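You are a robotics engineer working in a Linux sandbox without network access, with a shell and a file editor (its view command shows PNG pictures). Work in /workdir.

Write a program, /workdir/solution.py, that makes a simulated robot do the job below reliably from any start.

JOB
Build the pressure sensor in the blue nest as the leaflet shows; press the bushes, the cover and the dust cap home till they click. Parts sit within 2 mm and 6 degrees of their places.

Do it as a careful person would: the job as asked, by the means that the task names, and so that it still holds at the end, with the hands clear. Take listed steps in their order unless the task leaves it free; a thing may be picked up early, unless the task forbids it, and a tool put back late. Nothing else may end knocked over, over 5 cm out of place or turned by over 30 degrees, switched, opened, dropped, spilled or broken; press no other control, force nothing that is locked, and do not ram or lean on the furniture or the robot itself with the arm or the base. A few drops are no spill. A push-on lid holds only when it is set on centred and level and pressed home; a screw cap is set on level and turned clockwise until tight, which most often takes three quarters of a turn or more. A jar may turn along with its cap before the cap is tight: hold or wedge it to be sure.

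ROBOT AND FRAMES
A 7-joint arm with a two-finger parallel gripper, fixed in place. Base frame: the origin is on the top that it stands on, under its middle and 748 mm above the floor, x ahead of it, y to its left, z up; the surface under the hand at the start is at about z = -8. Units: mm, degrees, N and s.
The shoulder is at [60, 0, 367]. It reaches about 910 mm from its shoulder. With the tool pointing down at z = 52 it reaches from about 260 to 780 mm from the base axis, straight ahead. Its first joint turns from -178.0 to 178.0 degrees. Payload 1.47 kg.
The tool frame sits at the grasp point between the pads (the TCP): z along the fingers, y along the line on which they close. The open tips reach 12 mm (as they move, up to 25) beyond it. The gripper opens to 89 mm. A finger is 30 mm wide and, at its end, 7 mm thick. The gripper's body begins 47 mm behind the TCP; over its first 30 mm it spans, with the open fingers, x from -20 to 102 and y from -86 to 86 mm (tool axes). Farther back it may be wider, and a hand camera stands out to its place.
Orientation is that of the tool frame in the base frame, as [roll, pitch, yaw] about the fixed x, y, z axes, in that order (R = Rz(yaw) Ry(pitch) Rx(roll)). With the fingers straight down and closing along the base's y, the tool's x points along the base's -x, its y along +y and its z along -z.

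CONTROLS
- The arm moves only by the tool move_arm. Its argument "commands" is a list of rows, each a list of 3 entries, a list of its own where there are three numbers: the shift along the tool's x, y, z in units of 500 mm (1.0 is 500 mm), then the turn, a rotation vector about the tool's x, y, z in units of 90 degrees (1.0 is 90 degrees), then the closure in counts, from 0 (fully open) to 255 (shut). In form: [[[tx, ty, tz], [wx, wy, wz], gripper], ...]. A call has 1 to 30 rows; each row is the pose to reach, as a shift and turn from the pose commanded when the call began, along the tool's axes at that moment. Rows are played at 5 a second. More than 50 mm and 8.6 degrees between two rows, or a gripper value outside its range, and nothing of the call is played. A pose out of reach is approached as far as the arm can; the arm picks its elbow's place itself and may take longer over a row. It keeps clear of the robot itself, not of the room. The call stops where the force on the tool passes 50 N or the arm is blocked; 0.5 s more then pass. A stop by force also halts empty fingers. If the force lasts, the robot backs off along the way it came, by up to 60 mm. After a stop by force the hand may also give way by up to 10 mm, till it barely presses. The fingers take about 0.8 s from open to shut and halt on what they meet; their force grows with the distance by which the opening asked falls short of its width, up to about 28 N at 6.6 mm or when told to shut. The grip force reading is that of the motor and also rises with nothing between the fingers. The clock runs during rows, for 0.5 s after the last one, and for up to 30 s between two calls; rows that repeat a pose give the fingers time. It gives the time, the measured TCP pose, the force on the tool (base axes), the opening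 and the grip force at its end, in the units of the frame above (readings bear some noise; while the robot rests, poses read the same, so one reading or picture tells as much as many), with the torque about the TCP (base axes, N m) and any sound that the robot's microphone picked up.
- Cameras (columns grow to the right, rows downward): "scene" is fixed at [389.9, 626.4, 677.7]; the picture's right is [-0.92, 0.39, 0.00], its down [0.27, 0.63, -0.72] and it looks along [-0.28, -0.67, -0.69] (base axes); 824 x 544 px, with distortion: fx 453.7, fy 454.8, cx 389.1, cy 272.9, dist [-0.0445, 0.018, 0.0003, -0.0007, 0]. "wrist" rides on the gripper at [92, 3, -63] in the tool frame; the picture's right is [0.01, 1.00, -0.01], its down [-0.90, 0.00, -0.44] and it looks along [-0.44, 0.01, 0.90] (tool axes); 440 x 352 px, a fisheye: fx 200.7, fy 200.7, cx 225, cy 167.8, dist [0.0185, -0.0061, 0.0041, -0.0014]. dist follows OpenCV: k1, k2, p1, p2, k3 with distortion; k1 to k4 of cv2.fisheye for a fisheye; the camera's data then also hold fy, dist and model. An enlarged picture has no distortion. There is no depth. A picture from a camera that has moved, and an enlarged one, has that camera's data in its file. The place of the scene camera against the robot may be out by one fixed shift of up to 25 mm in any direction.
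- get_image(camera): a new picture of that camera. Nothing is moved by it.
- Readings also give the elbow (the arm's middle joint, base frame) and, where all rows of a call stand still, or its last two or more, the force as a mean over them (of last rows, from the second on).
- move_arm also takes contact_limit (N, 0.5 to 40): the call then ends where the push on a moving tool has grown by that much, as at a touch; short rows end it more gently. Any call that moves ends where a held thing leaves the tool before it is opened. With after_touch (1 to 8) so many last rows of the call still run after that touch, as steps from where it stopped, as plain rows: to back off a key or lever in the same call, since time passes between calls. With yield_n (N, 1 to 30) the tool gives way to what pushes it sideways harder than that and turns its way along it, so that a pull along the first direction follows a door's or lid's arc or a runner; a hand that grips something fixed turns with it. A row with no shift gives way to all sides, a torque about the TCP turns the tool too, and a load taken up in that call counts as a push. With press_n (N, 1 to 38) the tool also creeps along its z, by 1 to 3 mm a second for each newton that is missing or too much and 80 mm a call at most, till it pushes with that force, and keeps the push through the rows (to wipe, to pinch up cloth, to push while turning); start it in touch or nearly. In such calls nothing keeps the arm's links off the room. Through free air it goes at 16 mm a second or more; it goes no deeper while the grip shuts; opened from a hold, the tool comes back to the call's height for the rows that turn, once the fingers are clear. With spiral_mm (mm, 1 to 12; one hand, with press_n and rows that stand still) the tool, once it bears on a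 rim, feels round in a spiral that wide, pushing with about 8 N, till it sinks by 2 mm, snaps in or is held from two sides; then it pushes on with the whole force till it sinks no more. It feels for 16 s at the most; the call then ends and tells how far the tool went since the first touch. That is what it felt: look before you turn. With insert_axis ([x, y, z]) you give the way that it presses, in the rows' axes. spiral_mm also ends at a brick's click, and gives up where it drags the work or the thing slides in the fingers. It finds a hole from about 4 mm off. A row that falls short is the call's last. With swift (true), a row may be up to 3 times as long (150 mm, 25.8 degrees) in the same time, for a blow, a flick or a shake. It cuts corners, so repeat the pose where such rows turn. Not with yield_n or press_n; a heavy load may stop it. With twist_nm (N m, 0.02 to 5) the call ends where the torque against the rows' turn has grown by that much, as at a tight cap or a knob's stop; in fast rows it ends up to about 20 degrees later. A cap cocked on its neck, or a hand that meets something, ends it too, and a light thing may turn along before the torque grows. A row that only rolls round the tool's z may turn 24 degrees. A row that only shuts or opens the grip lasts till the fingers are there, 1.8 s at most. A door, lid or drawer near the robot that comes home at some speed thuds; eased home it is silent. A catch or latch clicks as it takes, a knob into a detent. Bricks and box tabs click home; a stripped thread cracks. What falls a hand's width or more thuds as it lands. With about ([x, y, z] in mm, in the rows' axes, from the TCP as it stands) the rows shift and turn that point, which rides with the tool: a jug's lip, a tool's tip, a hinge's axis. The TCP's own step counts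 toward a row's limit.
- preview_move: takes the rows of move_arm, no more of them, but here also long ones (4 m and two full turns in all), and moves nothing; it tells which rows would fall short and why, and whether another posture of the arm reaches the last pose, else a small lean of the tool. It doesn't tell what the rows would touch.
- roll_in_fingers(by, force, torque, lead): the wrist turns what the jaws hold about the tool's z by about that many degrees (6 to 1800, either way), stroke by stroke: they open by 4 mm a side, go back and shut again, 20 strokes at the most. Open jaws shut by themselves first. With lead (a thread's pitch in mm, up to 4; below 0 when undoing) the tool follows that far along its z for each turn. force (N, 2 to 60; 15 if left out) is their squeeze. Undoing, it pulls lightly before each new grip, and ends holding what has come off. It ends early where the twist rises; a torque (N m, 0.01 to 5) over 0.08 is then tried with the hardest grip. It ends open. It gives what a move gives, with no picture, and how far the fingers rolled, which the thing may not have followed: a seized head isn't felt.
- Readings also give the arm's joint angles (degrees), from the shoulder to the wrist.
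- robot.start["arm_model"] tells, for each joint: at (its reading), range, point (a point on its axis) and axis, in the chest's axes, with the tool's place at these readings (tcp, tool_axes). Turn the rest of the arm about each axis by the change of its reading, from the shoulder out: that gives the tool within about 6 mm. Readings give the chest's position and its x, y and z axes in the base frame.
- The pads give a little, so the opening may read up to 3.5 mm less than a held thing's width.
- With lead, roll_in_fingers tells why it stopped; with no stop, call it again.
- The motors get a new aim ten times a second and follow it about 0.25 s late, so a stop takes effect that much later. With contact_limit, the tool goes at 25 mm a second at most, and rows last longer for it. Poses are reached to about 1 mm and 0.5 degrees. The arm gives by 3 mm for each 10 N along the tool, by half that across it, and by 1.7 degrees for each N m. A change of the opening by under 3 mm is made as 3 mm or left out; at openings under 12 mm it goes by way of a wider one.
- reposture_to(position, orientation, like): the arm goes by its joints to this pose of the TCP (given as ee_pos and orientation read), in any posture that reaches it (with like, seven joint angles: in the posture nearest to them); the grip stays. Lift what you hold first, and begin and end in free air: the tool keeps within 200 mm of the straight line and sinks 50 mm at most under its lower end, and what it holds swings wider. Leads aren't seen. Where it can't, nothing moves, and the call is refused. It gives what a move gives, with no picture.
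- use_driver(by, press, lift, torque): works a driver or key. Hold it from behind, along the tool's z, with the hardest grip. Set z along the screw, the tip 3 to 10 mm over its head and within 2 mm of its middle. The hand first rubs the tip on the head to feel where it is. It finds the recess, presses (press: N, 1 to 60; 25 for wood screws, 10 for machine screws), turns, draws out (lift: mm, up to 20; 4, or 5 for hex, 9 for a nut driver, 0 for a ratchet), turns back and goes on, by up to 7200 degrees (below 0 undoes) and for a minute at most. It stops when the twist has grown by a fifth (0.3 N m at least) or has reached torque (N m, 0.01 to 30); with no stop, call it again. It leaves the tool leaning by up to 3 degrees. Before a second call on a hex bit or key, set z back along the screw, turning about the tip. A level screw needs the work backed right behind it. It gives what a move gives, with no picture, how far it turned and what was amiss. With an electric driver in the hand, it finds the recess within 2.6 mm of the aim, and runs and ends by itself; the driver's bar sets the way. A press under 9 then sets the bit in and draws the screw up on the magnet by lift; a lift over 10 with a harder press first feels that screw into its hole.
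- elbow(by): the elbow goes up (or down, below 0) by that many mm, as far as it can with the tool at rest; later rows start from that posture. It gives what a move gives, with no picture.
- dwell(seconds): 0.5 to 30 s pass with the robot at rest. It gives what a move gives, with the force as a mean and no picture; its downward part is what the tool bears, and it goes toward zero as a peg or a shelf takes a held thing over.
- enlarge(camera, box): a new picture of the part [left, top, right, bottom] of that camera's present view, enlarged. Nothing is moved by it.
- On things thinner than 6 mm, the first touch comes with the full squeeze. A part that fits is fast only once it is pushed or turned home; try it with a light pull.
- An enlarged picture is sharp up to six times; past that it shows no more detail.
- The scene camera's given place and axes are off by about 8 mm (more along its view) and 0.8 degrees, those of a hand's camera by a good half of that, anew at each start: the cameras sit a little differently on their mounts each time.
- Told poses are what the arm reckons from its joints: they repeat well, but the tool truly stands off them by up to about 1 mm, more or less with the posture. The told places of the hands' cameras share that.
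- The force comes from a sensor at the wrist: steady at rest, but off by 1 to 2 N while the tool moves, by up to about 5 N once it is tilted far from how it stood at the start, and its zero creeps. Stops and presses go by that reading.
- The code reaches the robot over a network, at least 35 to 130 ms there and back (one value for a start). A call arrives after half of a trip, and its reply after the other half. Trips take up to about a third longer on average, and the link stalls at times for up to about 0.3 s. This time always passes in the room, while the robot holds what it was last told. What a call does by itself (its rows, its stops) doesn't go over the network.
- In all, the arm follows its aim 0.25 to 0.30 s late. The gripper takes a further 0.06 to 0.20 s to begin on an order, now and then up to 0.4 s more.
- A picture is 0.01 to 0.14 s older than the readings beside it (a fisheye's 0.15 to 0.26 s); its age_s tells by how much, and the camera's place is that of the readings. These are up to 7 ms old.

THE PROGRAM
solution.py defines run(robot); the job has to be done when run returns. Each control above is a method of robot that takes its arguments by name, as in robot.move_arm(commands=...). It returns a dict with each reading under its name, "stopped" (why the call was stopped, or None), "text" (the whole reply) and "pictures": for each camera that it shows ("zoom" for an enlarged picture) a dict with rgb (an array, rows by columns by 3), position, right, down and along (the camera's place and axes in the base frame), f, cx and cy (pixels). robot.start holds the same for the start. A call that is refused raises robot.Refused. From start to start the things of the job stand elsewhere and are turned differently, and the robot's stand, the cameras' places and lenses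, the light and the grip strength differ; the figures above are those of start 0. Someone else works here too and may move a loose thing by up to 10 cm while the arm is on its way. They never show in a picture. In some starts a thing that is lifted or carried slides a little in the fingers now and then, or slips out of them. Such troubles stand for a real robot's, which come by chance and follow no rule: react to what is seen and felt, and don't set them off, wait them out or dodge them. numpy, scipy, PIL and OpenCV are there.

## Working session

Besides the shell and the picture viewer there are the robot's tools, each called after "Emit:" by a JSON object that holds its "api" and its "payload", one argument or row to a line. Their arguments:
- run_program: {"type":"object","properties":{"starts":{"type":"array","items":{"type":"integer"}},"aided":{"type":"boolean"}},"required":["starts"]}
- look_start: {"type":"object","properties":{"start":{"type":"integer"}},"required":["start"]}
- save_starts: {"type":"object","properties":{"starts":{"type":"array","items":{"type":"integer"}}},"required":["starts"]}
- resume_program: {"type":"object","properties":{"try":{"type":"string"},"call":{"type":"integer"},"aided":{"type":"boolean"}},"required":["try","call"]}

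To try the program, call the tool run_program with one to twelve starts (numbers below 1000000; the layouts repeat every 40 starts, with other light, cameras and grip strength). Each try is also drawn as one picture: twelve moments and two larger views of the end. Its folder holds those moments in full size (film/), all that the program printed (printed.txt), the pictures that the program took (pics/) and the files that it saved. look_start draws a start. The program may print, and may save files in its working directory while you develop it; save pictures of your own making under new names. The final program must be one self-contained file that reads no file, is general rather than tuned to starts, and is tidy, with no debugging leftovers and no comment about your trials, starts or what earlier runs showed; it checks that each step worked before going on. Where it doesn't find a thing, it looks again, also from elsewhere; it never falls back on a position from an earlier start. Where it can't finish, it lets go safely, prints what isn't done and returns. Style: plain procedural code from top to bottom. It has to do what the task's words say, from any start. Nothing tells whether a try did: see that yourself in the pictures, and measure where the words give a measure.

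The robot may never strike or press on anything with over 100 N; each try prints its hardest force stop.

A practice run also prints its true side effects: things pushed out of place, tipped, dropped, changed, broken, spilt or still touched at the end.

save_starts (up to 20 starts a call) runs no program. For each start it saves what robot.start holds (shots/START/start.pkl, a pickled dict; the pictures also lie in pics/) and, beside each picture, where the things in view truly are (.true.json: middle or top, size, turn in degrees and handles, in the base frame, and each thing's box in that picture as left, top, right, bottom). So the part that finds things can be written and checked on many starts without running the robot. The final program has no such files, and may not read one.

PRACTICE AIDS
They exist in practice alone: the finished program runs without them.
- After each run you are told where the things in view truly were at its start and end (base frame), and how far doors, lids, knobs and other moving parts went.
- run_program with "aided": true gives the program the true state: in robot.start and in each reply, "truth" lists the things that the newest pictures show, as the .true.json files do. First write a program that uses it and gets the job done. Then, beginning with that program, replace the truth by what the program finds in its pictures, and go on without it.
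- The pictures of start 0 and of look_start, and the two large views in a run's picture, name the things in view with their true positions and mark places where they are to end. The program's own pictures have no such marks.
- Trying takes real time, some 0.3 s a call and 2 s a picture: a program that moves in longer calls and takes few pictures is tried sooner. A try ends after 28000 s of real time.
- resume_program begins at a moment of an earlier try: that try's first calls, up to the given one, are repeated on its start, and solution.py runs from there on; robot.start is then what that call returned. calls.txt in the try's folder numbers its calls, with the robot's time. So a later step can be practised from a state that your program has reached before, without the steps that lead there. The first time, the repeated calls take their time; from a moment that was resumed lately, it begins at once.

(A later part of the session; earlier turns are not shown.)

View /workdir/view/s.png

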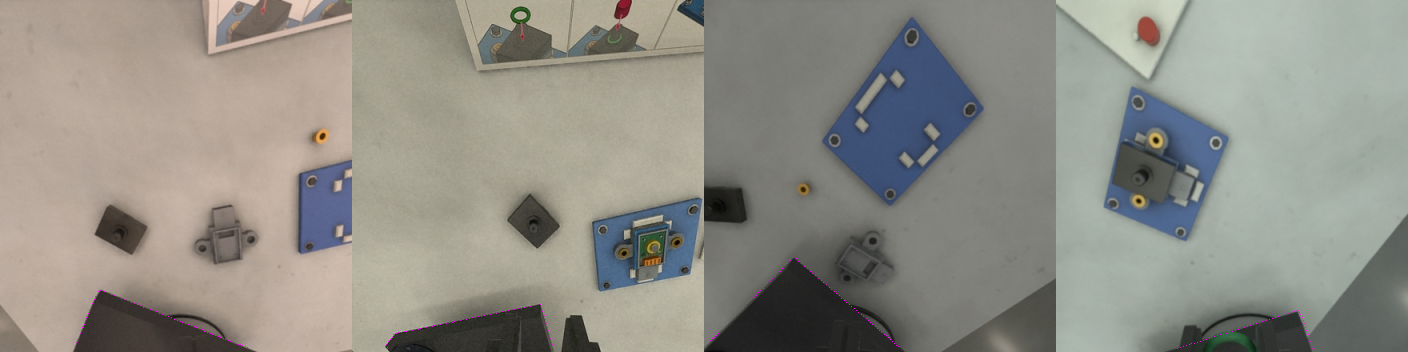

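```bash
cd /workdir && wc -l src/*.py dev/*.py && cat mk.sh && cat src/p1*.py src/p2*.py
```

```text
   291 src/p1_geometry.py
   157 src/p2_motion.py
   207 src/p3_vision.py
   130 src/p4_survey.py
   227 src/p5_find.py
   403 src/p6_hand.py
     3 dev/a1.py
    43 dev/a2.py
    44 dev/a3.py
     6 dev/a4.py
    34 dev/a5.py
    66 dev/a6.py
    42 dev/a7.py
    34 dev/b1.py
    24 dev/b2.py
   115 dev/base.py
     8 dev/c1.py
    18 dev/collect.py
    11 dev/collect2.py
    26 dev/d1.py
    13 dev/d2.py
    12 dev/d3.py
    46 dev/d4.py
    44 dev/dims.py
    14 dev/e1.py
    13 dev/ed.py
    55 dev/harness.py
     4 dev/last.py
    12 dev/mont.py
   105 dev/mt.py
    25 dev/off.py
     6 dev/res.py
    14 dev/sh.py
    10 dev/show.py
    17 dev/t1.py
  2279 total
cd /workdir; cat src/p*.py $1 dev/harness.py > solution.py; python3 -m py_compile solution.py
"""Builds the PS-60 pressure sensor in the blue nest.

Lengths are in mm and angles in degrees; a pose is a 4 x 4 matrix, in the base
frame unless said otherwise.  The drawings of the parts are nominal; their
common scale is measured on the nest.
"""
import functools
import itertools

import cv2
import numpy as np
from numpy.linalg import inv, norm
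from scipy.optimize import least_squares
from scipy.spatial import ConvexHull
from scipy.spatial.transform import Rotation

SHOULDER = np.array([60.0, 0.0, 0.0])
UP = np.array([0.0, 0.0, 1.0])
WIDE = 88.8
LIFT = 52
GIVE = 0.17

# The leaflet's steps: each part, what it sits on, its seat there, and three heights over that seat: where the
# part begins to enter, how low the fingers can take it, and how low it has to be before they may let go.
STEPS = {
    "housing": ("nest", (0, 12, 0), 7, -1, 3),
    "bush 1": ("housing", (40, 0, 1), 13, 5.5, 8.5),
    "bush 2": ("housing", (-40, 0, 1), 13, 5.5, 8.5),
    "block": ("housing", (0, -19, 13), 7, 2.7, 4.7),
    "board": ("housing", (0, 6, 20), 5, -1, 2.8),
    "ring": ("board", (0, 0, 1.6), 13, 2.2, 10),
    "gasket": ("housing", (0, 0, 16), 9, 9.6, 11),
    "cover": ("housing", (0, 0, 20), 5, -1, 3),
    "seal": ("cover", (0, 0, 22.6), 23.4, 18, 22.4),
    "cap": ("cover", (0, 0, 33), 13, -1, 9),
}
ROUND = tuple(range(0, 360, 15))
# The ways to grip each part: the spot, how far the fingertips go past it, the width there, the hand's headings.
GRIPS = {
    "housing": [((0, -5, 22), 5, 42, (90, -90)), ((0, 0, 22), 5, 56, (0, 180)), ((0, -50, 10), 7, 32, (90, -90))]
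               + [((43 * s, 0, 8), 6, 25.6, (0, 180)) for s in (1, -1)],
    "bush": [((0, 0, 15), 4.5, 16, ROUND)],
    "block": [((0, 0, 14), 3.5, 10, (0, 180)), ((0, 0, 14), 3.5, 24, (90, -90))],
    "board": [((0, 0, 11), 4.5, 12, ROUND)],
    "ring": [((0, 0, 5.5), 3, 19, ROUND)],
    "gasket": [((0, 30.2 * s, 3), 3, 3.6, (0, 180)) for s in (1, -1)]
              + [((23.2 * s, 7 * t, 3), 3, 3.6, (90, -90)) for s in (1, -1) for t in (1, -1)],
    "cover": [((0, 0, 13), 7, 50, (90, -90)), ((0, 0, 34), 9, 15, ROUND), ((0, 0, 13), 7, 64, (0, 180))],
    "seal": [((0, 0, 2), 3, 24, ROUND)],
    "cap": [((0, 0, 11), 6, 20.4, ROUND)],
}
# The pushes that take each part home: the height over its seat at which the fingertips end, their opening,
# their headings, and the greatest force.
PUSHES = {
    "housing": [(20, 0, (90, -90), 8)],
    "bush": [(17, 0, ROUND, 38)],
    "block": [(18.4, 0, ROUND, 12)],
    "board": [(14.6, 0, ROUND, 5)],
    "ring": [(8, 14, ROUND, 19)],
    "gasket": [(4, 44, (90, -90), 38)],
    "cover": [(46, 0, ROUND, 38)],
    "seal": [(23.4, 0, ROUND, 38), (4, 16.8, ROUND, 38)],
    "cap": [(16, 0, ROUND, 38)],
}
CLICKING = ("bush", "cover", "cap")
# The least turn about its upright after which a part looks the same; 0 for round ones.
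PERIODS = {"housing": 360, "bush": 0, "block": 180, "board": 360, "ring": 0, "gasket": 180, "cover": 180,
           "seal": 0, "cap": 0}
# The leans at which the parts that can tumble come to rest.
LEANS = {"bush": (80, 180), "block": (90,), "ring": (90,), "cap": (90, 180)}
# The hues of the coloured parts; the others are dark grey.
HUES = {"cap": 3, "block": 28, "bush": 41, "ring": 47, "board": 125, "seal": 133, "gasket": 218}
# Where the kitting tray holds the soft parts.
STANDS = {"ring": (2, -42, 15), "seal": (52, -42, 15), "gasket": (80, 30, 15)}

# What is known of the robot and the bench during a run.
S = {}


# ---------------------------------------------------------------- poses

def frame(shift=(0, 0, 0), turn=(0, 0, 0)):
    pose = np.eye(4)
    pose[:3, :3] = cv2.Rodrigues(np.radians(np.array(turn, float)))[0]
    pose[:3, 3] = shift
    return pose


def spin(angle):
    return frame(turn=(0, 0, angle))


def raised(pose, by):
    return frame(UP * by) @ pose


def tool_frame(point, heading, tilt=0.0):
    """Fingers down, camera toward the heading; a tilt swings the fingers that way."""
    return frame(point, (0, 0, heading)) @ frame(turn=(180, 0, 0)) @ frame(turn=(0, tilt, 0))


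def moved(pose, points):
    return np.asarray(points, float) @ pose[:3, :3].T + pose[:3, 3]


def turn_of(pose):
    return Rotation.from_matrix(pose[:3, :3]).as_rotvec(degrees=True)


def bearing(vector):
    return np.degrees(np.arctan2(vector[1], vector[0]))


def lean(pose):
    return np.degrees(np.arccos(np.clip(pose[2, 2], -1, 1)))


def wrapped(angle, period=360):
    return (angle + period / 2) % period - period / 2


def polar(radius, angle, height):
    return SHOULDER + moved(spin(angle), (radius, 0, height))


def radius_of(point):
    return norm((point - SHOULDER)[:2])


# ---------------------------------------------------------------- shapes

def rectangle(x0, x1, y0, y1, z, inset=0.0):
    x0, x1 = min(x0, x1) + inset, max(x0, x1) - inset
    y0, y1 = min(y0, y1) + inset, max(y0, y1) - inset
    return np.array([[x0, y0, z], [x1, y0, z], [x1, y1, z], [x0, y1, z]], float)


def circle(x, y, radius, z):
    a = np.arange(32) * np.pi / 16
    return np.column_stack([x + 1.003 * radius * np.cos(a), y + 1.003 * radius * np.sin(a), z + 0 * a])


def box(x0, x1, y0, y1, z0, z1, chamfer=0.0):
    """A box with its top edges chamfered."""
    levels = {(z0, 0.0), (z1 - chamfer, 0.0), (z1, chamfer)}
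    return np.vstack([rectangle(x0, x1, y0, y1, z, inset) for z, inset in sorted(levels)])


def brick(x0, x1, y0, y1, z0, z1, chamfer):
    """A box with all its edges chamfered."""
    corners = box(x0, x1, y0, y1, z0, z1)
    inward = np.sign(corners.mean(0) - corners) * chamfer
    return np.vstack([corners + inward * (1 - axis) for axis in np.eye(3)])


def lathe(x, y, *profile):
    return np.vstack([circle(x, y, radius, z) for radius, z in profile])


def fence(inner, outer, z0, z1, chamfer):
    """The four walls round a rectangle."""
    return ([brick(s * inner[0], s * outer[0], -outer[1], outer[1], z0, z1, chamfer) for s in (1, -1)]
            + [brick(1 - outer[0], outer[0] - 1, s * inner[1], s * outer[1], z0, z1, chamfer) for s in (1, -1)])


def shape(solids, loops=(), fillers=(), scale=1.0):
    """Convex solids, whose outlines show, loops of further edges, and fillers that only hide."""
    bodies = [body * scale for body in list(solids) + list(fillers)]
    corners = np.vstack(bodies)
    return {"solids": bodies[:len(solids)],
            "loops": [loop * scale for loop in loops],
            "planes": [np.unique(ConvexHull(body).equations.round(4), axis=0) for body in bodies],
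            "balls": [(body.mean(0), norm(body - body.mean(0), axis=1).max()) for body in bodies],
            "layer": "smooth",
            "corners": corners,
            "middle": (corners.min(0) + corners.max(0)) / 2,
            "size": np.ptp(corners, axis=0).max()}


def draw_shapes(scale):
    sides = (1, -1)
    guides = [(-22, 22, 44.5, 54.4), (-13, 13, -56.4, -46.5)]
    guides += [(s * 25.5, s * 35.4, 29, 43) for s in sides] + [(s * 16.5, s * 26.4, -44, -26) for s in sides]
    bolts = [(67 * s, 51 * t) for s in sides for t in sides]
    row = (-1.5, -0.5, 0.5, 1.5)
    arc = np.radians(np.arange(-90, 91, 18))
    drawings = {
        "nest": ([box(-80, 80, -64, 64, -11, 0, 1.5)] + [box(*g, 0, 7, 1.9) for g in guides]
                 + [lathe(x, y, (7.3, 0), (7.3, 2)) for x, y in bolts],
                 [rectangle(*g, 7, 1.9) for g in guides],
                 [lathe(x, y, (6.5, 0), (6.5, 7.5)) for x, y in bolts]),
        "tray": ([box(-125, 125, -70, 70, 0, 8, 1)] + [box(49, 111, y - 3, y + 3, 8, 15, 1) for y in (8, 52)]
                 + [lathe(x, -42, (3, 8), (3, 18)) for x in (-98, -48)],
                 [], [lathe(x, -42, (r, 8), (r, 15)) for x, r in ((2, 8.7), (52, 11))]),
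        "housing": ([brick(-25, 25, -32, 32, 0, 16, 0.3), brick(-16, 16, -58, -30, 0, 16, 0.5)]
                    + fence((18.7, 25.7), (21, 28), 15.5, 25, 0.5)
                    + [lathe(s * 40, 0, (13, 0), (13, 13)) for s in sides]
                    + [lathe(s * 12, 18, (1.5, 20), (1.5, 24.4), (0.9, 25)) for s in sides],
                    [circle(s * 40, 0, 6.2, 13.2) for s in sides]
                    + [rectangle(-12.35, 12.35, -24.35, -13.65, 20), rectangle(-25, 25, -32, 32, 15.9, 0.1)]
                    + [circle(s * 40, 0, 12, 14) for s in sides],
                    [box(-20, 20, -27, 27, 16, 20), box(-34, 34, -11, 11, 0, 13)]),
        "bush": ([lathe(0, 0, (4.95, 0), (5.95, 1), (5.95, 14)), lathe(0, 0, (8, 13), (8, 17))],
                 [circle(0, 0, 4.15, 17), circle(0, 0, 8, 17), circle(0, 0, 4.15, 0)], []),
        "block": ([brick(-12, 12, -5, 5, 0, 17, 0.8)],
                  [rectangle(6 * i - 0.85, 6 * i + 0.85, -3.55, 3.55, 18.4) for i in row],
                  [box(6 * i - 0.85, 6 * i + 0.85, -3.55, 3.55, 17, 18.4) for i in row]),
        "board": ([brick(-17.5, 17.5, -18, 18, 0, 1.6, 0.3), box(-15, -9, -15, -10, 1.6, 2.8),
                   box(10, 14, -14, -11.6, 1.6, 2.6)],
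                  [circle(s * 12, 12, 2, 1.6) for s in sides] + [circle(0, 0, 6, 13.6), circle(0, 0, 5, 14.6)]
                  + [rectangle(4 * i - 1.25, 4 * i + 1.25, -17.4, -13, 1.6) for i in row],
                  [lathe(0, 0, (6, 1.6), (6, 13.6), (5, 14.6))]),
        "ring": ([lathe(0, 0, (9.5, 0), (9.5, 8))], [circle(0, 0, r, z) for r in (6.33, 9.5) for z in (0, 8)], []),
        "gasket": (fence((21.35, 28.35), (25, 32), 0, 4, 0.5), [], []),
        "cover": ([brick(-25, 25, -32, 32, 0, 18.6, 0.7), lathe(0, 0, (11.95, 18.6), (11.95, 21.8), (11.15, 22.6)),
                   lathe(0, 0, (7.47, 22.6), (7.47, 44.8), (6.3, 46))],
                  [circle(0, 0, 6.3, 46)], []),
        "seal": ([lathe(0, 0, *zip(10 + 2 * np.cos(arc), 2 + 2 * np.sin(arc)))], [], []),
        "cap": ([lathe(0, 0, (10.17, 0), (10.17, 15), (9.17, 16))], [circle(0, 0, 9.17, 16), circle(0, 0, 7.8, 0)], []),
    }
    shapes = {name: shape(*drawing, scale=scale) for name, drawing in drawings.items()}
    for kind in HUES:
        shapes[kind]["layer"] = "tint"
    easel = np.array([[x, y, z] for x in (-210, 210) for y, z in ((-97, 0), (35, 267), (97, 0))], float)
    shapes["leaflet"] = shape([easel, box(-900, 900, 130, 200, 0, 900)])
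    shapes["robot"] = shape([box(-138, 138, -130, 218, 70, 100), lathe(60, 0, (63, 100), (63, 420)),
                             lathe(-100, 170, (35, 100), (35, 900))])
    return shapes


def fingertip(width):
    """How far the fingertips reach beyond the TCP at this opening."""
    return np.sqrt(55 ** 2 - (width / 2 - 8.94) ** 2) - 30.04


def hand_boxes(width):
    """Pads, fingers, their ribs and links, the gripper's body and the camera, in the tool frame."""
    z, y = fingertip(width), width / 2
    finger = [(15, y, y + 2, z - 38, z - 1), (16, y + 2, y + 7, z - 40, z),
              (8, y + 7, y + 14, z - 45, z - 11), (19, y, y + 28, z - 50, z - 33), (19, y, y + 48, -60, z - 48)]
    boxes = [(-x, x, s * y0, s * y1, z0, z1) for x, y0, y1, z0, z1 in finger for s in (1, -1)]
    return boxes + [(-24, 24, -65, 65, -77, -47), (-42, 42, -65, 65, -230, -77), (65, 108, -25, 25, -100, -47)]


def hand_shape(width):
    boxes = [box(*limits) for limits in hand_boxes(width)[:-1]]
    return shape(boxes[:6], fillers=boxes[6:])


@functools.lru_cache(64)
def hand_points(width):
    """Points all over the hand's surface, closest together on the fingers."""
    points = []
    for number, limits in enumerate(hand_boxes(width)):
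        step = 2.5 if number < 4 else 5 if number < 6 else 12
        ticks = [np.linspace(a, b, 2 + int(abs(b - a) / step)) for a, b in zip(limits[::2], limits[1::2])]
        grid = np.stack(np.meshgrid(*ticks, indexing="ij"), -1)
        skin = np.ones(grid.shape[:3], bool)
        skin[1:-1, 1:-1, 1:-1] = False
        points.append(grid[skin])
    return np.vstack(points)


def clearance(points, things, enough=30.0):
    """The least distance of the points from things, which are pairs of shape and pose."""
    least = enough
    for form, pose in things:
        local = moved(inv(pose), points)
        low, high = form["corners"].min(0) - least, form["corners"].max(0) + least
        local = local[((local > low) & (local < high)).all(1)]
        if len(local):
            least = min([least] + [(local @ p[:, :3].T + p[:, 3]).max(1).min() for p in form["planes"]])
    return least


def hidden(points, eye, things):
    """Which of the points the things hide from the eye."""
    gone = np.zeros(len(points), bool)
    for form, pose in things:
        local = moved(inv(pose), points)
        ray = moved(inv(pose), eye) - local
        unit = ray / norm(ray, axis=1)[:, None]
        for planes, (middle, radius) in zip(form["planes"], form["balls"]):
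            near = np.flatnonzero(~gone & (norm(np.cross(middle - local, unit), axis=1) < radius))
            height = local[near] @ planes[:, :3].T + planes[:, 3] + 0.12
            slope = ray[near] @ planes[:, :3].T
            cut = -height / np.where(abs(slope) < 1e-9, 1e-9, slope)
            gone[near] = np.where(slope < -1e-9, cut, 0).max(1, initial=0) < np.where(slope >= -1e-9, cut, 1).min(1, initial=1)
    return gone


# ---------------------------------------------------------------- the arm

def forward(joints):
    """The tool's pose at these joint angles, and a point on and the direction of each axis."""
    arm = S["arm"]
    pose = frame(S["reply"]["chest position"])
    points, axes = [], []
    for axis, point, angle in zip(arm["axis"], arm["point"], np.subtract(joints, arm["at"])):
        points.append(moved(pose, point))
        axes.append(pose[:3, :3] @ axis)
        link = frame(turn=np.multiply(axis, angle))
        link[:3, 3] = point - link[:3, :3] @ point
        pose = pose @ link
    tool = frame(arm["tcp"])
    tool[:3, :3] = np.transpose(arm["tool_axes"])
    return pose @ tool, np.array(points), np.array(axes)


def posture(pose):
    """Joint angles with the elbow up that reach the pose with some room to spare, or None."""
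    flange = moved(pose, (0, 0, -247)) - SHOULDER - UP * 367
    if not 150 < norm(flange) < 724:
        return None
    side = bearing(flange)
    joints = np.array([side, 20, 0, 125, 0, 35, wrapped(side - bearing(pose[:3, 1]) - 90)])
    low, high = np.transpose(S["arm"]["range"]) + [[2], [-2]]
    low[3] = 33
    ease = np.array([1, 1, 0.25, 1, 1, 1, 1])
    for _ in range(30):
        tool, points, axes = forward(joints)
        error = np.r_[pose[:3, 3] - tool[:3, 3], 200 * np.radians(turn_of(pose @ inv(tool)))]
        if norm(error) < 0.3:
            return joints if abs(joints[2]) < 45 else None
        jacobian = np.vstack([np.cross(axes, tool[:3, 3] - points).T, 200 * axes.T]) * ease
        change = np.degrees(ease * (jacobian.T @ np.linalg.solve(jacobian @ jacobian.T + 25 * np.eye(6), error)))
        joints = np.clip(joints + change * min(1, 20 / abs(change).max()), low, high)
    return None


def note(reply):
    S["reply"] = reply
    S["tool"] = frame(reply["ee_pos"], Rotation.from_euler("xyz", reply["orientation"], degrees=True)
                      .as_rotvec(degrees=True))
    S["width"] = reply["gripper_width"]
    S["clicked"] = S.get("clicked") or any(word in str(reply.get("heard")) for word in ("snap", "click"))


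def play(poses, **guards):
    """Plays poses as rows and keeps track of the commanded pose.  True if nothing stopped them."""
    rows = []
    for pose in poses:
        step = inv(S["aim"]) @ pose
        rows.append([(step[:3, 3] / 500).tolist(), (turn_of(step) / 90).tolist(), S["closure"]])
    begin = S["aim"][:3, 3]
    note(S["robot"].move_arm(commands=rows, **guards))
    stopped = S["reply"]["stopped"]
    S["aim"] = poses[-1].copy()
    if stopped and "row's line" in stopped:
        line = S["aim"][:3, 3] - begin
        S["aim"][:3, 3] = begin + line * ((S["tool"][:3, 3] - begin) @ line) / max(line @ line, 1e-9)
    elif stopped:
        S["aim"] = S["tool"].copy()
    elif "press_n" in guards:
        S["aim"][2, 3] = S["tool"][2, 3] - 0.35 * guards["press_n"]
    return not stopped


def glide(goal, step=20.0, **guards):
    """Moves the tool along a straight line, by step mm a row."""
    begin = S["aim"]
    way = inv(begin) @ goal
    count = int(max(norm(way[:3, 3]) / step, norm(turn_of(way)) / 6)) + 1
    poses = [begin @ frame(way[:3, 3] * i / count, turn_of(way) * i / count) for i in range(1, count + 1)]
    return all(play(poses[i:i + 29] + [poses[i:i + 29][-1]], **guards) for i in range(0, count, 29))


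def open_to(width):
    closure = int(np.clip(round((WIDE - width) / 0.3485), 0, 255))
    if closure != S["closure"]:
        S["closure"] = closure
        play([S["aim"]] * 2)


def surroundings(*but):
    """Everything known to stand about, as pairs of shape and pose."""
    return [(S["shapes"][kind_of(name)], pose) for name, pose in S["at"].items() if name not in but]


def kind_of(name):
    return name.split()[0]


def moving_points():
    """The hand and what it holds, in the tool frame."""
    points = hand_points(S["width"])[::3]
    if S["held"]:
        points = np.vstack([points, moved(S["grasp"], S["shapes"][kind_of(S["held"])]["corners"])])
    return points


def room_at(pose, points):
    """The free room round points that ride with the tool."""
    points = moved(pose, points)
    return min(clearance(points, surroundings()), points[:, 2].min() - S["table"] - 12)


def swing_is_free(begin, end, points):
    """Whether the arm gets from one posture to the other with room all the way."""
    count = int(abs(end - begin).max() / 2.5) + 2
    poses = [forward(joints)[0] for joints in np.linspace(begin, end, count)]
    need = min(14, room_at(poses[0], points) - 1, room_at(poses[-1], points) - 1)
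    return all(room_at(pose, points) >= need for pose in poses[1:-1])


def swing(goal, joints):
    try:
        note(S["robot"].reposture_to(
            position=goal[:3, 3].tolist(), like=joints.tolist(),
            orientation=Rotation.from_matrix(goal[:3, :3]).as_euler("xyz", degrees=True).tolist()))
    except S["robot"].Refused:
        return False
    arrived = not S["reply"]["stopped"] and norm(S["tool"][:3, 3] - goal[:3, 3]) < 5
    S["aim"] = (goal if arrived else S["tool"]).copy()
    return arrived


def aloft(pose, height):
    """A pose within reach at that height, as straight over the given one as can be, with its posture."""
    point = pose[:3, 3]
    for margin in range(0, 300, 25):
        above = pose.copy()
        above[:3, 3] = polar(np.clip(radius_of(point), 120 + margin, 850 - margin), bearing(point - SHOULDER),
                             max(point[2], height))
        joints = posture(above)
        if joints is not None:
            return above, joints
    side = bearing(point - SHOULDER)
    above = tool_frame(polar(400, side, max(point[2], height)), side)
    return above, posture(above)


def travel(goal):
    """Takes the hand through free air to the goal, no higher than it has to.  True if it got there."""
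    joints = posture(goal)
    if joints is None:
        return False
    points = moving_points()
    for height in (0, 100, 150, 230, 380):
        stops = [aloft(pose, height) for pose in (S["aim"], goal) if pose[2, 3] < height - 5] + [(goal, joints)]
        postures = [np.array(S["reply"]["joint angles"])] + [stop[1] for stop in stops]
        if all(swing_is_free(a, b, points) for a, b in zip(postures, postures[1:])):
            arrived = all(swing(*stop) for stop in stops)
            if arrived or S["reply"]["stopped"]:
                return arrived
    return False
```

```bash
cd /workdir && cat src/p6*.py
```

```text
# ---------------------------------------------------------------- planning

def seats_of(name, heading=None):
    """The poses in which a part is home; a round one is turned as the heading says, or every way."""
    parent, place = STEPS[name][:2]
    seat = S["at"][parent] @ frame(np.multiply(place, S["scale"]))
    period = PERIODS[kind_of(name)]
    if not period and heading is not None:
        return [seat @ spin(heading - bearing(seat[:3, 0]))]
    return [seat @ spin(turn) for turn in range(0, 360, period or 15)]


def misfit(name):
    """How far a part is from home: sideways, in height, and in degrees."""
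    pose = S["at"][name]
    seat = min(seats_of(name, bearing(pose[:3, 0])), key=lambda seat: norm(turn_of(inv(seat) @ pose)))
    if norm((seat - pose)[:2, 3]) < 8:
        seat = see_seat(name, seat)
    off = inv(seat) @ pose
    return norm(off[:2, 3]), off[2, 3], norm(turn_of(off))


def awkwardness(tool, opening, things):
    """What it costs to bring the open hand down to this pose, or infinity where it cannot be done."""
    points = moved(raised(tool, 2), hand_points(opening))
    if points[:, 2].min() < S["table"] + 0.3:
        return np.inf
    room = clearance(points, things, 6)
    if room < 0.8 or clearance(points, [(shape_of(name), S["at"][name]) for name in ("robot", "leaflet")]) < 15:
        return np.inf
    if posture(tool) is None or posture(raised(tool, LIFT)) is None:
        return np.inf
    tried = sum(norm((tool - other)[:3, 3]) < 4 and norm(turn_of(inv(other) @ tool)) < 20 for other in S["tried"])
    return abs(wrapped(bearing(tool[:3, 1]) + 90 - bearing(tool[:3, 3] - SHOULDER))) / 45 + 4 / room + 4 * tried


def slant(tool):
    """What it costs that the fingers do not point straight down."""
    return 20 * (1 + tool[2, 2])


def holds_on(name, tilts):
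    """Ways to grip a part where it lies, the handiest first: cost, the part's pose in the tool, width, opening."""
    holds, things = [], surroundings()
    for rank, (spot, depth, width, headings) in enumerate(GRIPS[kind_of(name)]):
        spot, depth, width = (np.multiply(value, S["scale"]) for value in (spot, depth, width))
        for heading, tilt in itertools.product(headings, tilts):
            axes = S["at"][name] @ tool_frame(spot, heading, tilt)
            if abs(axes[2, 1]) > 0.45 or axes[2, 2] > -0.4:
                continue
            # Tilted fingers take the part near their lower corner, and less deep if that corner needs the room.
            corner = np.clip(30 * axes[2, 0], -12, 12) * bool(tilt)
            for less in {0, (16 - abs(corner)) * abs(axes[2, 0]) * bool(tilt)}:
                tool = axes @ frame((corner, 0, depth - less - fingertip(width)))
                for gap in (11, 6):
                    opening = max(width + gap, 12.5)
                    cost = awkwardness(tool, opening, things) + slant(tool) + 10 / gap + less + rank // 2 + rank / 10
                    if cost < np.inf:
                        holds.append((cost, inv(tool) @ S["at"][name], width, opening))
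                        break
    return sorted(holds, key=lambda hold: hold[0])


def best_seat(name, grasp, width):
    """The cost and pose of the seat that is handiest for a part held like this."""
    let_go = max(STEPS[name][3], 0) * S["scale"]
    things = surroundings(name, "ring")
    return min(((awkwardness(raised(seat @ inv(grasp), let_go), max(width + 6, 12.5), things), seat)
                for seat in seats_of(name)), key=lambda option: option[0])


def free_spots(name, point):
    """Places on the bench with room for a part and the fingers, the nearest to the point first."""
    spots = [moved(S["at"]["nest"], (x, y, 0)) for x in range(-360, 481, 30) for y in range(-210, 211, 30)]
    spots = [np.r_[spot[:2], S["table"]] for spot in spots if 330 < radius_of(spot) < 580 and abs(bearing(spot)) < 80]
    reach = 0.5 * shape_of(name)["size"] + 35
    disc = np.vstack([circle(0, 0, radius, 1) for radius in np.arange(reach, 0, -9)])
    things = surroundings(name)
    spots = [spot for spot in spots if clearance(spot + disc, things, 6) > 5]
    return sorted(spots, key=lambda spot: norm(spot - point))[:12:2]


def attitudes(name, grasp, opening, angle):
    """The ways in which a part held like this can rest at that lean, with the hand clear of the bench."""
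    hand, part = moved(inv(grasp), hand_points(opening)), shape_of(name)["corners"]
    leanings = [frame(turn=turn * grasp[1, :3]) for turn in {angle, -angle}]
    return [leaning for leaning in leanings if (hand @ leaning[2, :3]).min() > (part @ leaning[2, :3]).min() - 1.5]


def place_for(name, grasp, opening, attitude, spots):
    """Where on these spots a part held like this can be set down, or None."""
    things = surroundings(name)
    for spot, turn in itertools.product(spots, (0, 30, -30, 60, -60, 90, -90, 135, -135, 180)):
        handy = spin(turn + bearing(spot - SHOULDER) - bearing(middle_of("nest") - SHOULDER)) @ S["at"]["nest"]
        place = resting(kind_of(name), handy @ attitude, spot, S["table"])
        if awkwardness(place @ inv(grasp), opening, things) < 4.6:
            return place
    return None


def plan_for(name):
    """A hold on the part, and where to set it down for a new grip; no such place if it can go straight home."""
    leaning = lean(S["at"][name])
    if leaning < 30:
        options = [(hold[0] + best_seat(name, *hold[1:3])[0], hold) for hold in holds_on(name, (0,))[:8]]
        cost, hold = min(options + [(np.inf, None)], key=lambda option: option[0])
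        if cost < 20:
            return hold, None
    holds, spots = holds_on(name, range(-180, 180, 10)), free_spots(name, middle_of(name))
    for angle in [0] + [angle for angle in LEANS.get(kind_of(name), ()) if angle < leaning + 40]:
        options = [(hold[0] + slant(attitude @ inv(hold[1])), hold, attitude)
                   for hold in holds for attitude in attitudes(name, hold[1], hold[3], angle)]
        for _, hold, attitude in sorted(options, key=lambda option: option[0])[:20]:
            place = place_for(name, hold[1], hold[3], attitude, spots)
            if place is not None:
                return hold, place
    return None, None


# ---------------------------------------------------------------- handling

def holding():
    """Whether the part is still between the fingers; if not, it is noted as lying under them."""
    if S["held"] and abs(S["width"] - S["grip width"]) > 2:
        play([S["aim"]] * 4)
        S["grip width"] = S["width"]
    if S["held"] and S["width"] < 0.8:
        name, pose = S["held"], S["tool"] @ S["grasp"]
        below = surface_behind(pose[:3, 3], pose[:3, 3] + 500 * UP)
        print("LOST", name, S["width"], pose[:3, 3].round())  # DEV
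        S["at"][name], S["held"] = resting(kind_of(name), pose, below, below[2]), None
        glide(raised(S["aim"], 30), 5)
        open_to(60)
    return bool(S["held"])


def pick(name, hold):
    """Grips a part and lifts it.  True if the fingers got hold of it."""
    _, grasp, width, opening = hold
    S["tried"].append(S["at"][name] @ inv(grasp))
    open_to(opening)
    if not travel(raised(S["tried"][-1], LIFT)):
        return False
    play([S["aim"]])
    if not sight(name):
        return False
    tool = S["at"][name] @ inv(grasp)
    glide(raised(tool, S["aim"][2, 3] - tool[2, 3]))
    if glide(raised(tool, 5), 4, contact_limit=4):
        glide(tool, 1.2, contact_limit=3)
    print("  at grip", S["reply"]["ft_force"], (S["tool"] - tool)[2, 3].round(2), "slant", round(180 - lean(tool)))  # DEV
    if S["tool"][2, 3] - tool[2, 3] < 2.5:
        S["closure"] = 255
        play([S["aim"]] * 4)
        print("  grip", round(width, 1), S["width"], (inv(tool) @ S["tool"])[:3, 3].round(1))  # DEV
        if max(width - 3.8, 0.8) < S["width"] < width + 3.5:
            S.update({"held": name, "grasp": inv(S["tool"]) @ S["at"].pop(name), "grip width": S["width"]})
            S["grasp"][1, 3] = grasp[1, 3]
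        else:
            open_to(opening)
    if glide(raised(S["aim"], 12), 4):
        glide(raised(tool, max(LIFT, S["aim"][2, 3] - tool[2, 3])), 12)
    return bool(S["held"])


def let_go():
    """Opens the fingers a little and draws them up and away."""
    S["at"][S["held"]] = S["tool"] @ S["grasp"]
    S["held"] = None
    open_to(max(S["grip width"] + 6.5, 12.5))
    glide(raised(S["aim"], 10), 4)
    glide(raised(S["aim"], LIFT - 10))


def see_held():
    """Fits the held part's pose in the tool to a picture, also where it has slid or swung.  True if it fits."""
    form = shape_of(S["held"])
    picture = snap(moved(S["tool"] @ S["grasp"], form["middle"]), 0.6 * form["size"] + 8)
    tool = picture["hand"][1]
    pinch = tool @ frame((0, 0, fingertip(S["width"]) - 4))

    def shifted(pose, by):
        return pinch @ frame(by[:3], by[3:]) @ inv(pinch) @ pose

    def fitted(pose, spread, reaches):
        view = (picture, form, functools.partial(shifted, pose), [picture["hand"]])
        return shifted(pose, adjust([view], spread, reaches))

    before = tool @ S["grasp"]
    pose = fitted(before, (1, 0.5, 0.3, 0.5, 1, 1), (14, 10, 6, 4, 3, 2))
    guesses = [shifted(before, (0, 0, z, 0, turn, 0)) for z in range(-9, 13, 3) for turn in range(-25, 26, 5)]
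    slide = inv(pinch) @ match(picture, form, guesses, 16, (2, 2, 2, 2, 2, 2))[1] @ inv(before) @ pinch
    slid = shifted(before, (slide[0, 3], 0, slide[2, 3], 0, turn_of(slide)[1], 0))
    slid = fitted(slid, (1, 0.5, 1, 0.5, 1.5, 1), (8, 6, 4, 3, 2))
    if evidence(picture, form, slid) > 1.1 * evidence(picture, form, pose):
        pose = slid
    share = likeness(picture, form, pose)
    change = inv(pinch) @ pose @ inv(before) @ pinch  # DEV
    print("  held", picture["id"], np.r_[change[:3, 3], turn_of(change)].round(2), round(share, 2))  # DEV
    mark(picture, S["held"], pose)  # DEV
    if share > 0.45:
        S["grasp"] = inv(tool) @ pose
    return share > 0.45


def see_seat(name, seat):
    """The seat as it is seen from here, next to the held part."""
    parent = STEPS[name][0]
    form, pose = shape_of(parent), S["at"][parent]
    others = neighbours(parent) + [(shape_of(name), S["tool"] @ S["grasp"])] * bool(S["held"])
    picture = snap(moved(seat, (0, 0, STEPS[name][2])), 0.5 * shape_of(name)["size"] + 32)
    seen = fit_upright(picture, form, pose, pose[2, 3], others)
    share = likeness(picture, form, seen, others)
    print("  seat", picture["id"], (S["tool"][:3, :3].T @ (seen - pose)[:3, 3]).round(2), turn_of(seen @ inv(pose))[2].round(2), round(share, 2))  # DEV
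    mark(picture, parent, seen)  # DEV
    return seen @ inv(pose) @ seat if share > 0.3 else seat


def insert(name):
    """Sets the held part into its seat and lets go.  True if it went in."""
    entry, lowest, enough = np.multiply(STEPS[name][2:], S["scale"])
    _, seat = best_seat(name, S["grasp"], S["grip width"])
    if not travel(raised(seat @ inv(S["grasp"]), entry + 28)) or not holding():
        return False
    see_held()
    if lean(seat @ inv(S["grasp"]) @ inv(S["aim"])) > 12 or best_seat(name, S["grasp"], S["grip width"])[0] == np.inf:
        return False
    glide(raised(seat @ inv(S["grasp"]), entry + 28))
    glide(raised(seat @ inv(S["grasp"]), entry + 4), 5, contact_limit=4)
    for x, y in ((0, 0), (0, 0), (1, 0), (-1, 0), (0, 1), (0, -1)):
        if not holding():
            return False
        see_held()
        tool = see_seat(name, seat) @ inv(S["grasp"]) @ frame((x, y, 0))
        if norm(turn_of(inv(S["aim"]) @ tool)) > 12:
            break
        glide(raised(tool, entry + 2), contact_limit=4)
        glide(raised(tool, lowest), 1.2, contact_limit=3)
        off = inv(tool) @ S["tool"]  # DEV
        print("  down", (x, y), off[:3, 3].round(2), turn_of(off).round(1), S["reply"]["ft_force"])  # DEV
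        if holding() and enough < S["tool"][2, 3] - tool[2, 3] < entry + 3 and name not in STANDS:
            play([S["aim"]] * 3, press_n=6, spiral_mm=2.5)
            off = inv(tool) @ S["tool"]  # DEV
            print("  spiral", off[:3, 3].round(2), turn_of(off).round(1), S["reply"]["ft_force"])  # DEV
        if not holding():
            return False
        if S["tool"][2, 3] - tool[2, 3] < enough:
            let_go()
            S["at"][name] = seat
            return True
        glide(raised(S["aim"], max(entry + 4 + tool[2, 3] - S["aim"][2, 3], 4)), 3)
        S["aim"] = S["tool"].copy()
    glide(raised(S["aim"], 24))
    return False


def set_down(place):
    """Sets the held part down on the bench: at this place, or else wherever it can be done."""
    for _ in range(4):
        if not holding():
            return
        if place is not None:
            S["tried"].append(place @ inv(S["grasp"]))
            if travel(raised(S["tried"][-1], LIFT)) and holding():
                see_held()
                tool = place @ inv(S["grasp"])
                if glide(raised(tool, 30), contact_limit=4) and glide(raised(tool, 6), 4, contact_limit=4):
                    glide(raised(tool, -8), 1.2, contact_limit=3)
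                if holding():
                    let_go()
                    search_anew(place[:3, 3])
        if holding():
            # The fingers may reach the bench a little before a part that has slid up between them.
            spots = free_spots(S["held"], S["tool"][:3, 3])
            place = place_for(S["held"], raised(S["grasp"], 5), S["grip width"] + 6, np.eye(4), spots)


def bear(force, before):
    """Goes from one downward force to another.  The arm gives outward as well as upward, which is made up for."""
    goal = frame(moved(spin(bearing(S["aim"][:3, 3] - SHOULDER)), (GIVE * (before - force), 0, 0))) @ S["aim"]
    return play([goal] * 8, press_n=force)


def push(floor, most, clicking):
    """Pushes down, harder and harder, till there is a click or the tool has come to rest at the floor height."""
    force, goal = 0, min(6, most)
    origin = S["tool"]  # DEV
    for _ in range(16):
        before = S["tool"][2, 3]
        force = goal if bear(goal, force) else 0
        print("  press", round(goal), round(S["tool"][2, 3] - floor, 2), (inv(origin) @ S["tool"])[:2, 3].round(1), S["reply"]["ft_force"], S["clicked"], S["width"])  # DEV
        down, sunk = S["tool"][2, 3] < floor + 1 and not clicking, before - S["tool"][2, 3]
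        if clicking and S["clicked"] or force and sunk < 0.4 and (down and force > 10 or force == most):
            break
        if force and sunk < 4 and not (down and force > 10):
            goal = min(force + 6.5, most)
    if clicking and not S["clicked"] and force:
        # The arm's own give adds some 7 N to the hardest press that it offers.
        play([raised(S["aim"], -1.1)] * 2 + [raised(S["aim"], -2.2)] * 6)
        print("  shove", round(S["tool"][2, 3] - floor, 2), S["reply"]["ft_force"], S["clicked"])  # DEV
    glide(raised(S["tool"], 2), 2)
    if S["reply"]["ft_force"][2] > 2:
        glide(raised(S["aim"], 0.4 * S["reply"]["ft_force"][2] + 1), 2)
    print("  ease", round(S["tool"][2, 3] - floor, 2), (inv(origin) @ S["tool"])[:2, 3].round(1), S["reply"]["ft_force"], S["width"])  # DEV


def press(name):
    """Presses a part that has entered its seat down with the fingertips."""
    seat, pose = seats_of(name)[0], S["at"][name]
    top = moved(inv(seat) @ pose, shape_of(name)["corners"])[:, 2].max()
    tipping = bearing(pose[:3, 2] if lean(pose) > 5 else seat[:3, 3] - SHOULDER)
    for height, opening, headings, most in PUSHES[kind_of(name)]:
        height, opening = height * S["scale"], opening * S["scale"]
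        if top < height - 3:
            continue
        tools = [seat @ tool_frame((0, 0, height + fingertip(opening)), heading) for heading in headings]
        if name == "seal" and opening:
            # A ring can tip between two fingers, but not toward one of them.
            tools = [tool for tool in tools if abs(wrapped(bearing(tool[:3, 1]) - tipping, 180)) < 16]
        tool = min(tools, key=lambda tool: awkwardness(tool, opening, surroundings(name)))
        clear = max(top, STEPS[name][2] * S["scale"] * bool(opening)) - height + 3
        S["tried"].append(tool)
        open_to(opening)
        if not travel(raised(tool, clear + 17)):
            return
        if glide(raised(tool, clear), 4, contact_limit=4):
            if opening:
                tool = see_seat(name, seat) @ inv(seat) @ tool
                glide(raised(tool, clear - 1))
            glide(raised(tool, -3), 1.2, contact_limit=3)
        push(tool[2, 3], most, kind_of(name) in CLICKING)
        open_to(opening and opening + 5)
        glide(raised(S["aim"], 12), 4)
        glide(raised(tool, clear + 20))
    S["at"][name] = seat


# ---------------------------------------------------------------- the job

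def assemble(name):
    """Does one step of the leaflet, looking after each move at what came of it.  True once the part is home."""
    kind, pressed = kind_of(name), 0
    S.update(clicked=False, tried=[])
    for _ in range(20):
        if S["held"] or not locate(name):
            return False
        aside, above, askew = misfit(name)
        print(name, "misfit", np.round((aside, above, askew), 1), "t", S["reply"]["t"])  # DEV
        home = aside < 1.6 and abs(above) < 1.4 and askew < 4
        if home and (kind not in CLICKING or pressed > 1) or S["clicked"] and kind in CLICKING and max(aside, above) < 3:
            S["at"][name] = raised(levelled(S["at"][name]), -above)
            return True
        if aside < 3 and above < STEPS[name][2] + 2 and askew < 25 and pressed < 2:
            press(name)
            pressed += 1
            continue
        hold, place = plan_for(name)
        point, pressed = middle_of(name), 0
        if hold is None or not pick(name, hold):
            search_anew(point)
            continue
        S["clicked"] = False
        if holding() and (place is not None or not insert(name)):
            set_down(place)
    return False


def build():
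    """Does the job.  Gives what kept it from being finished, or None."""
    if not find_nest():
        return "the nest was not found"
    if not find_leaflet():
        return "the leaflet was not found"
    if not calibrate() and not calibrate():
        return "the nest could not be measured"
    search_bench(STEPS)
    find_tray()
    print("FOUND", [name for name in STEPS if name not in S["at"]], S["reply"]["t"])  # DEV
    for name in STEPS:
        if not assemble(name):
            return "the " + name + " could not be fitted, nor what follows it"
        S["done"].append(name)
    return None


def withdraw():
    """Lowers whatever is still held onto what is under it, lets go, and takes the hand up and clear."""
    if S["held"]:
        glide(raised(S["aim"], S["table"] - S["aim"][2, 3]), 4, contact_limit=4)
        let_go()
    travel(aloft(S["aim"], 260)[0])
    open_to(WIDE)


def run(robot):
    begin(robot)
    try:
        trouble = build()
    except robot.Refused as refusal:
        trouble = "the robot refused a call (%s) before these parts were fitted: " % refusal + ", ".join(
            name for name in STEPS if name not in S["done"])
    withdraw()
    print("Not done: " + trouble + "." if trouble else "The sensor is built.")
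```

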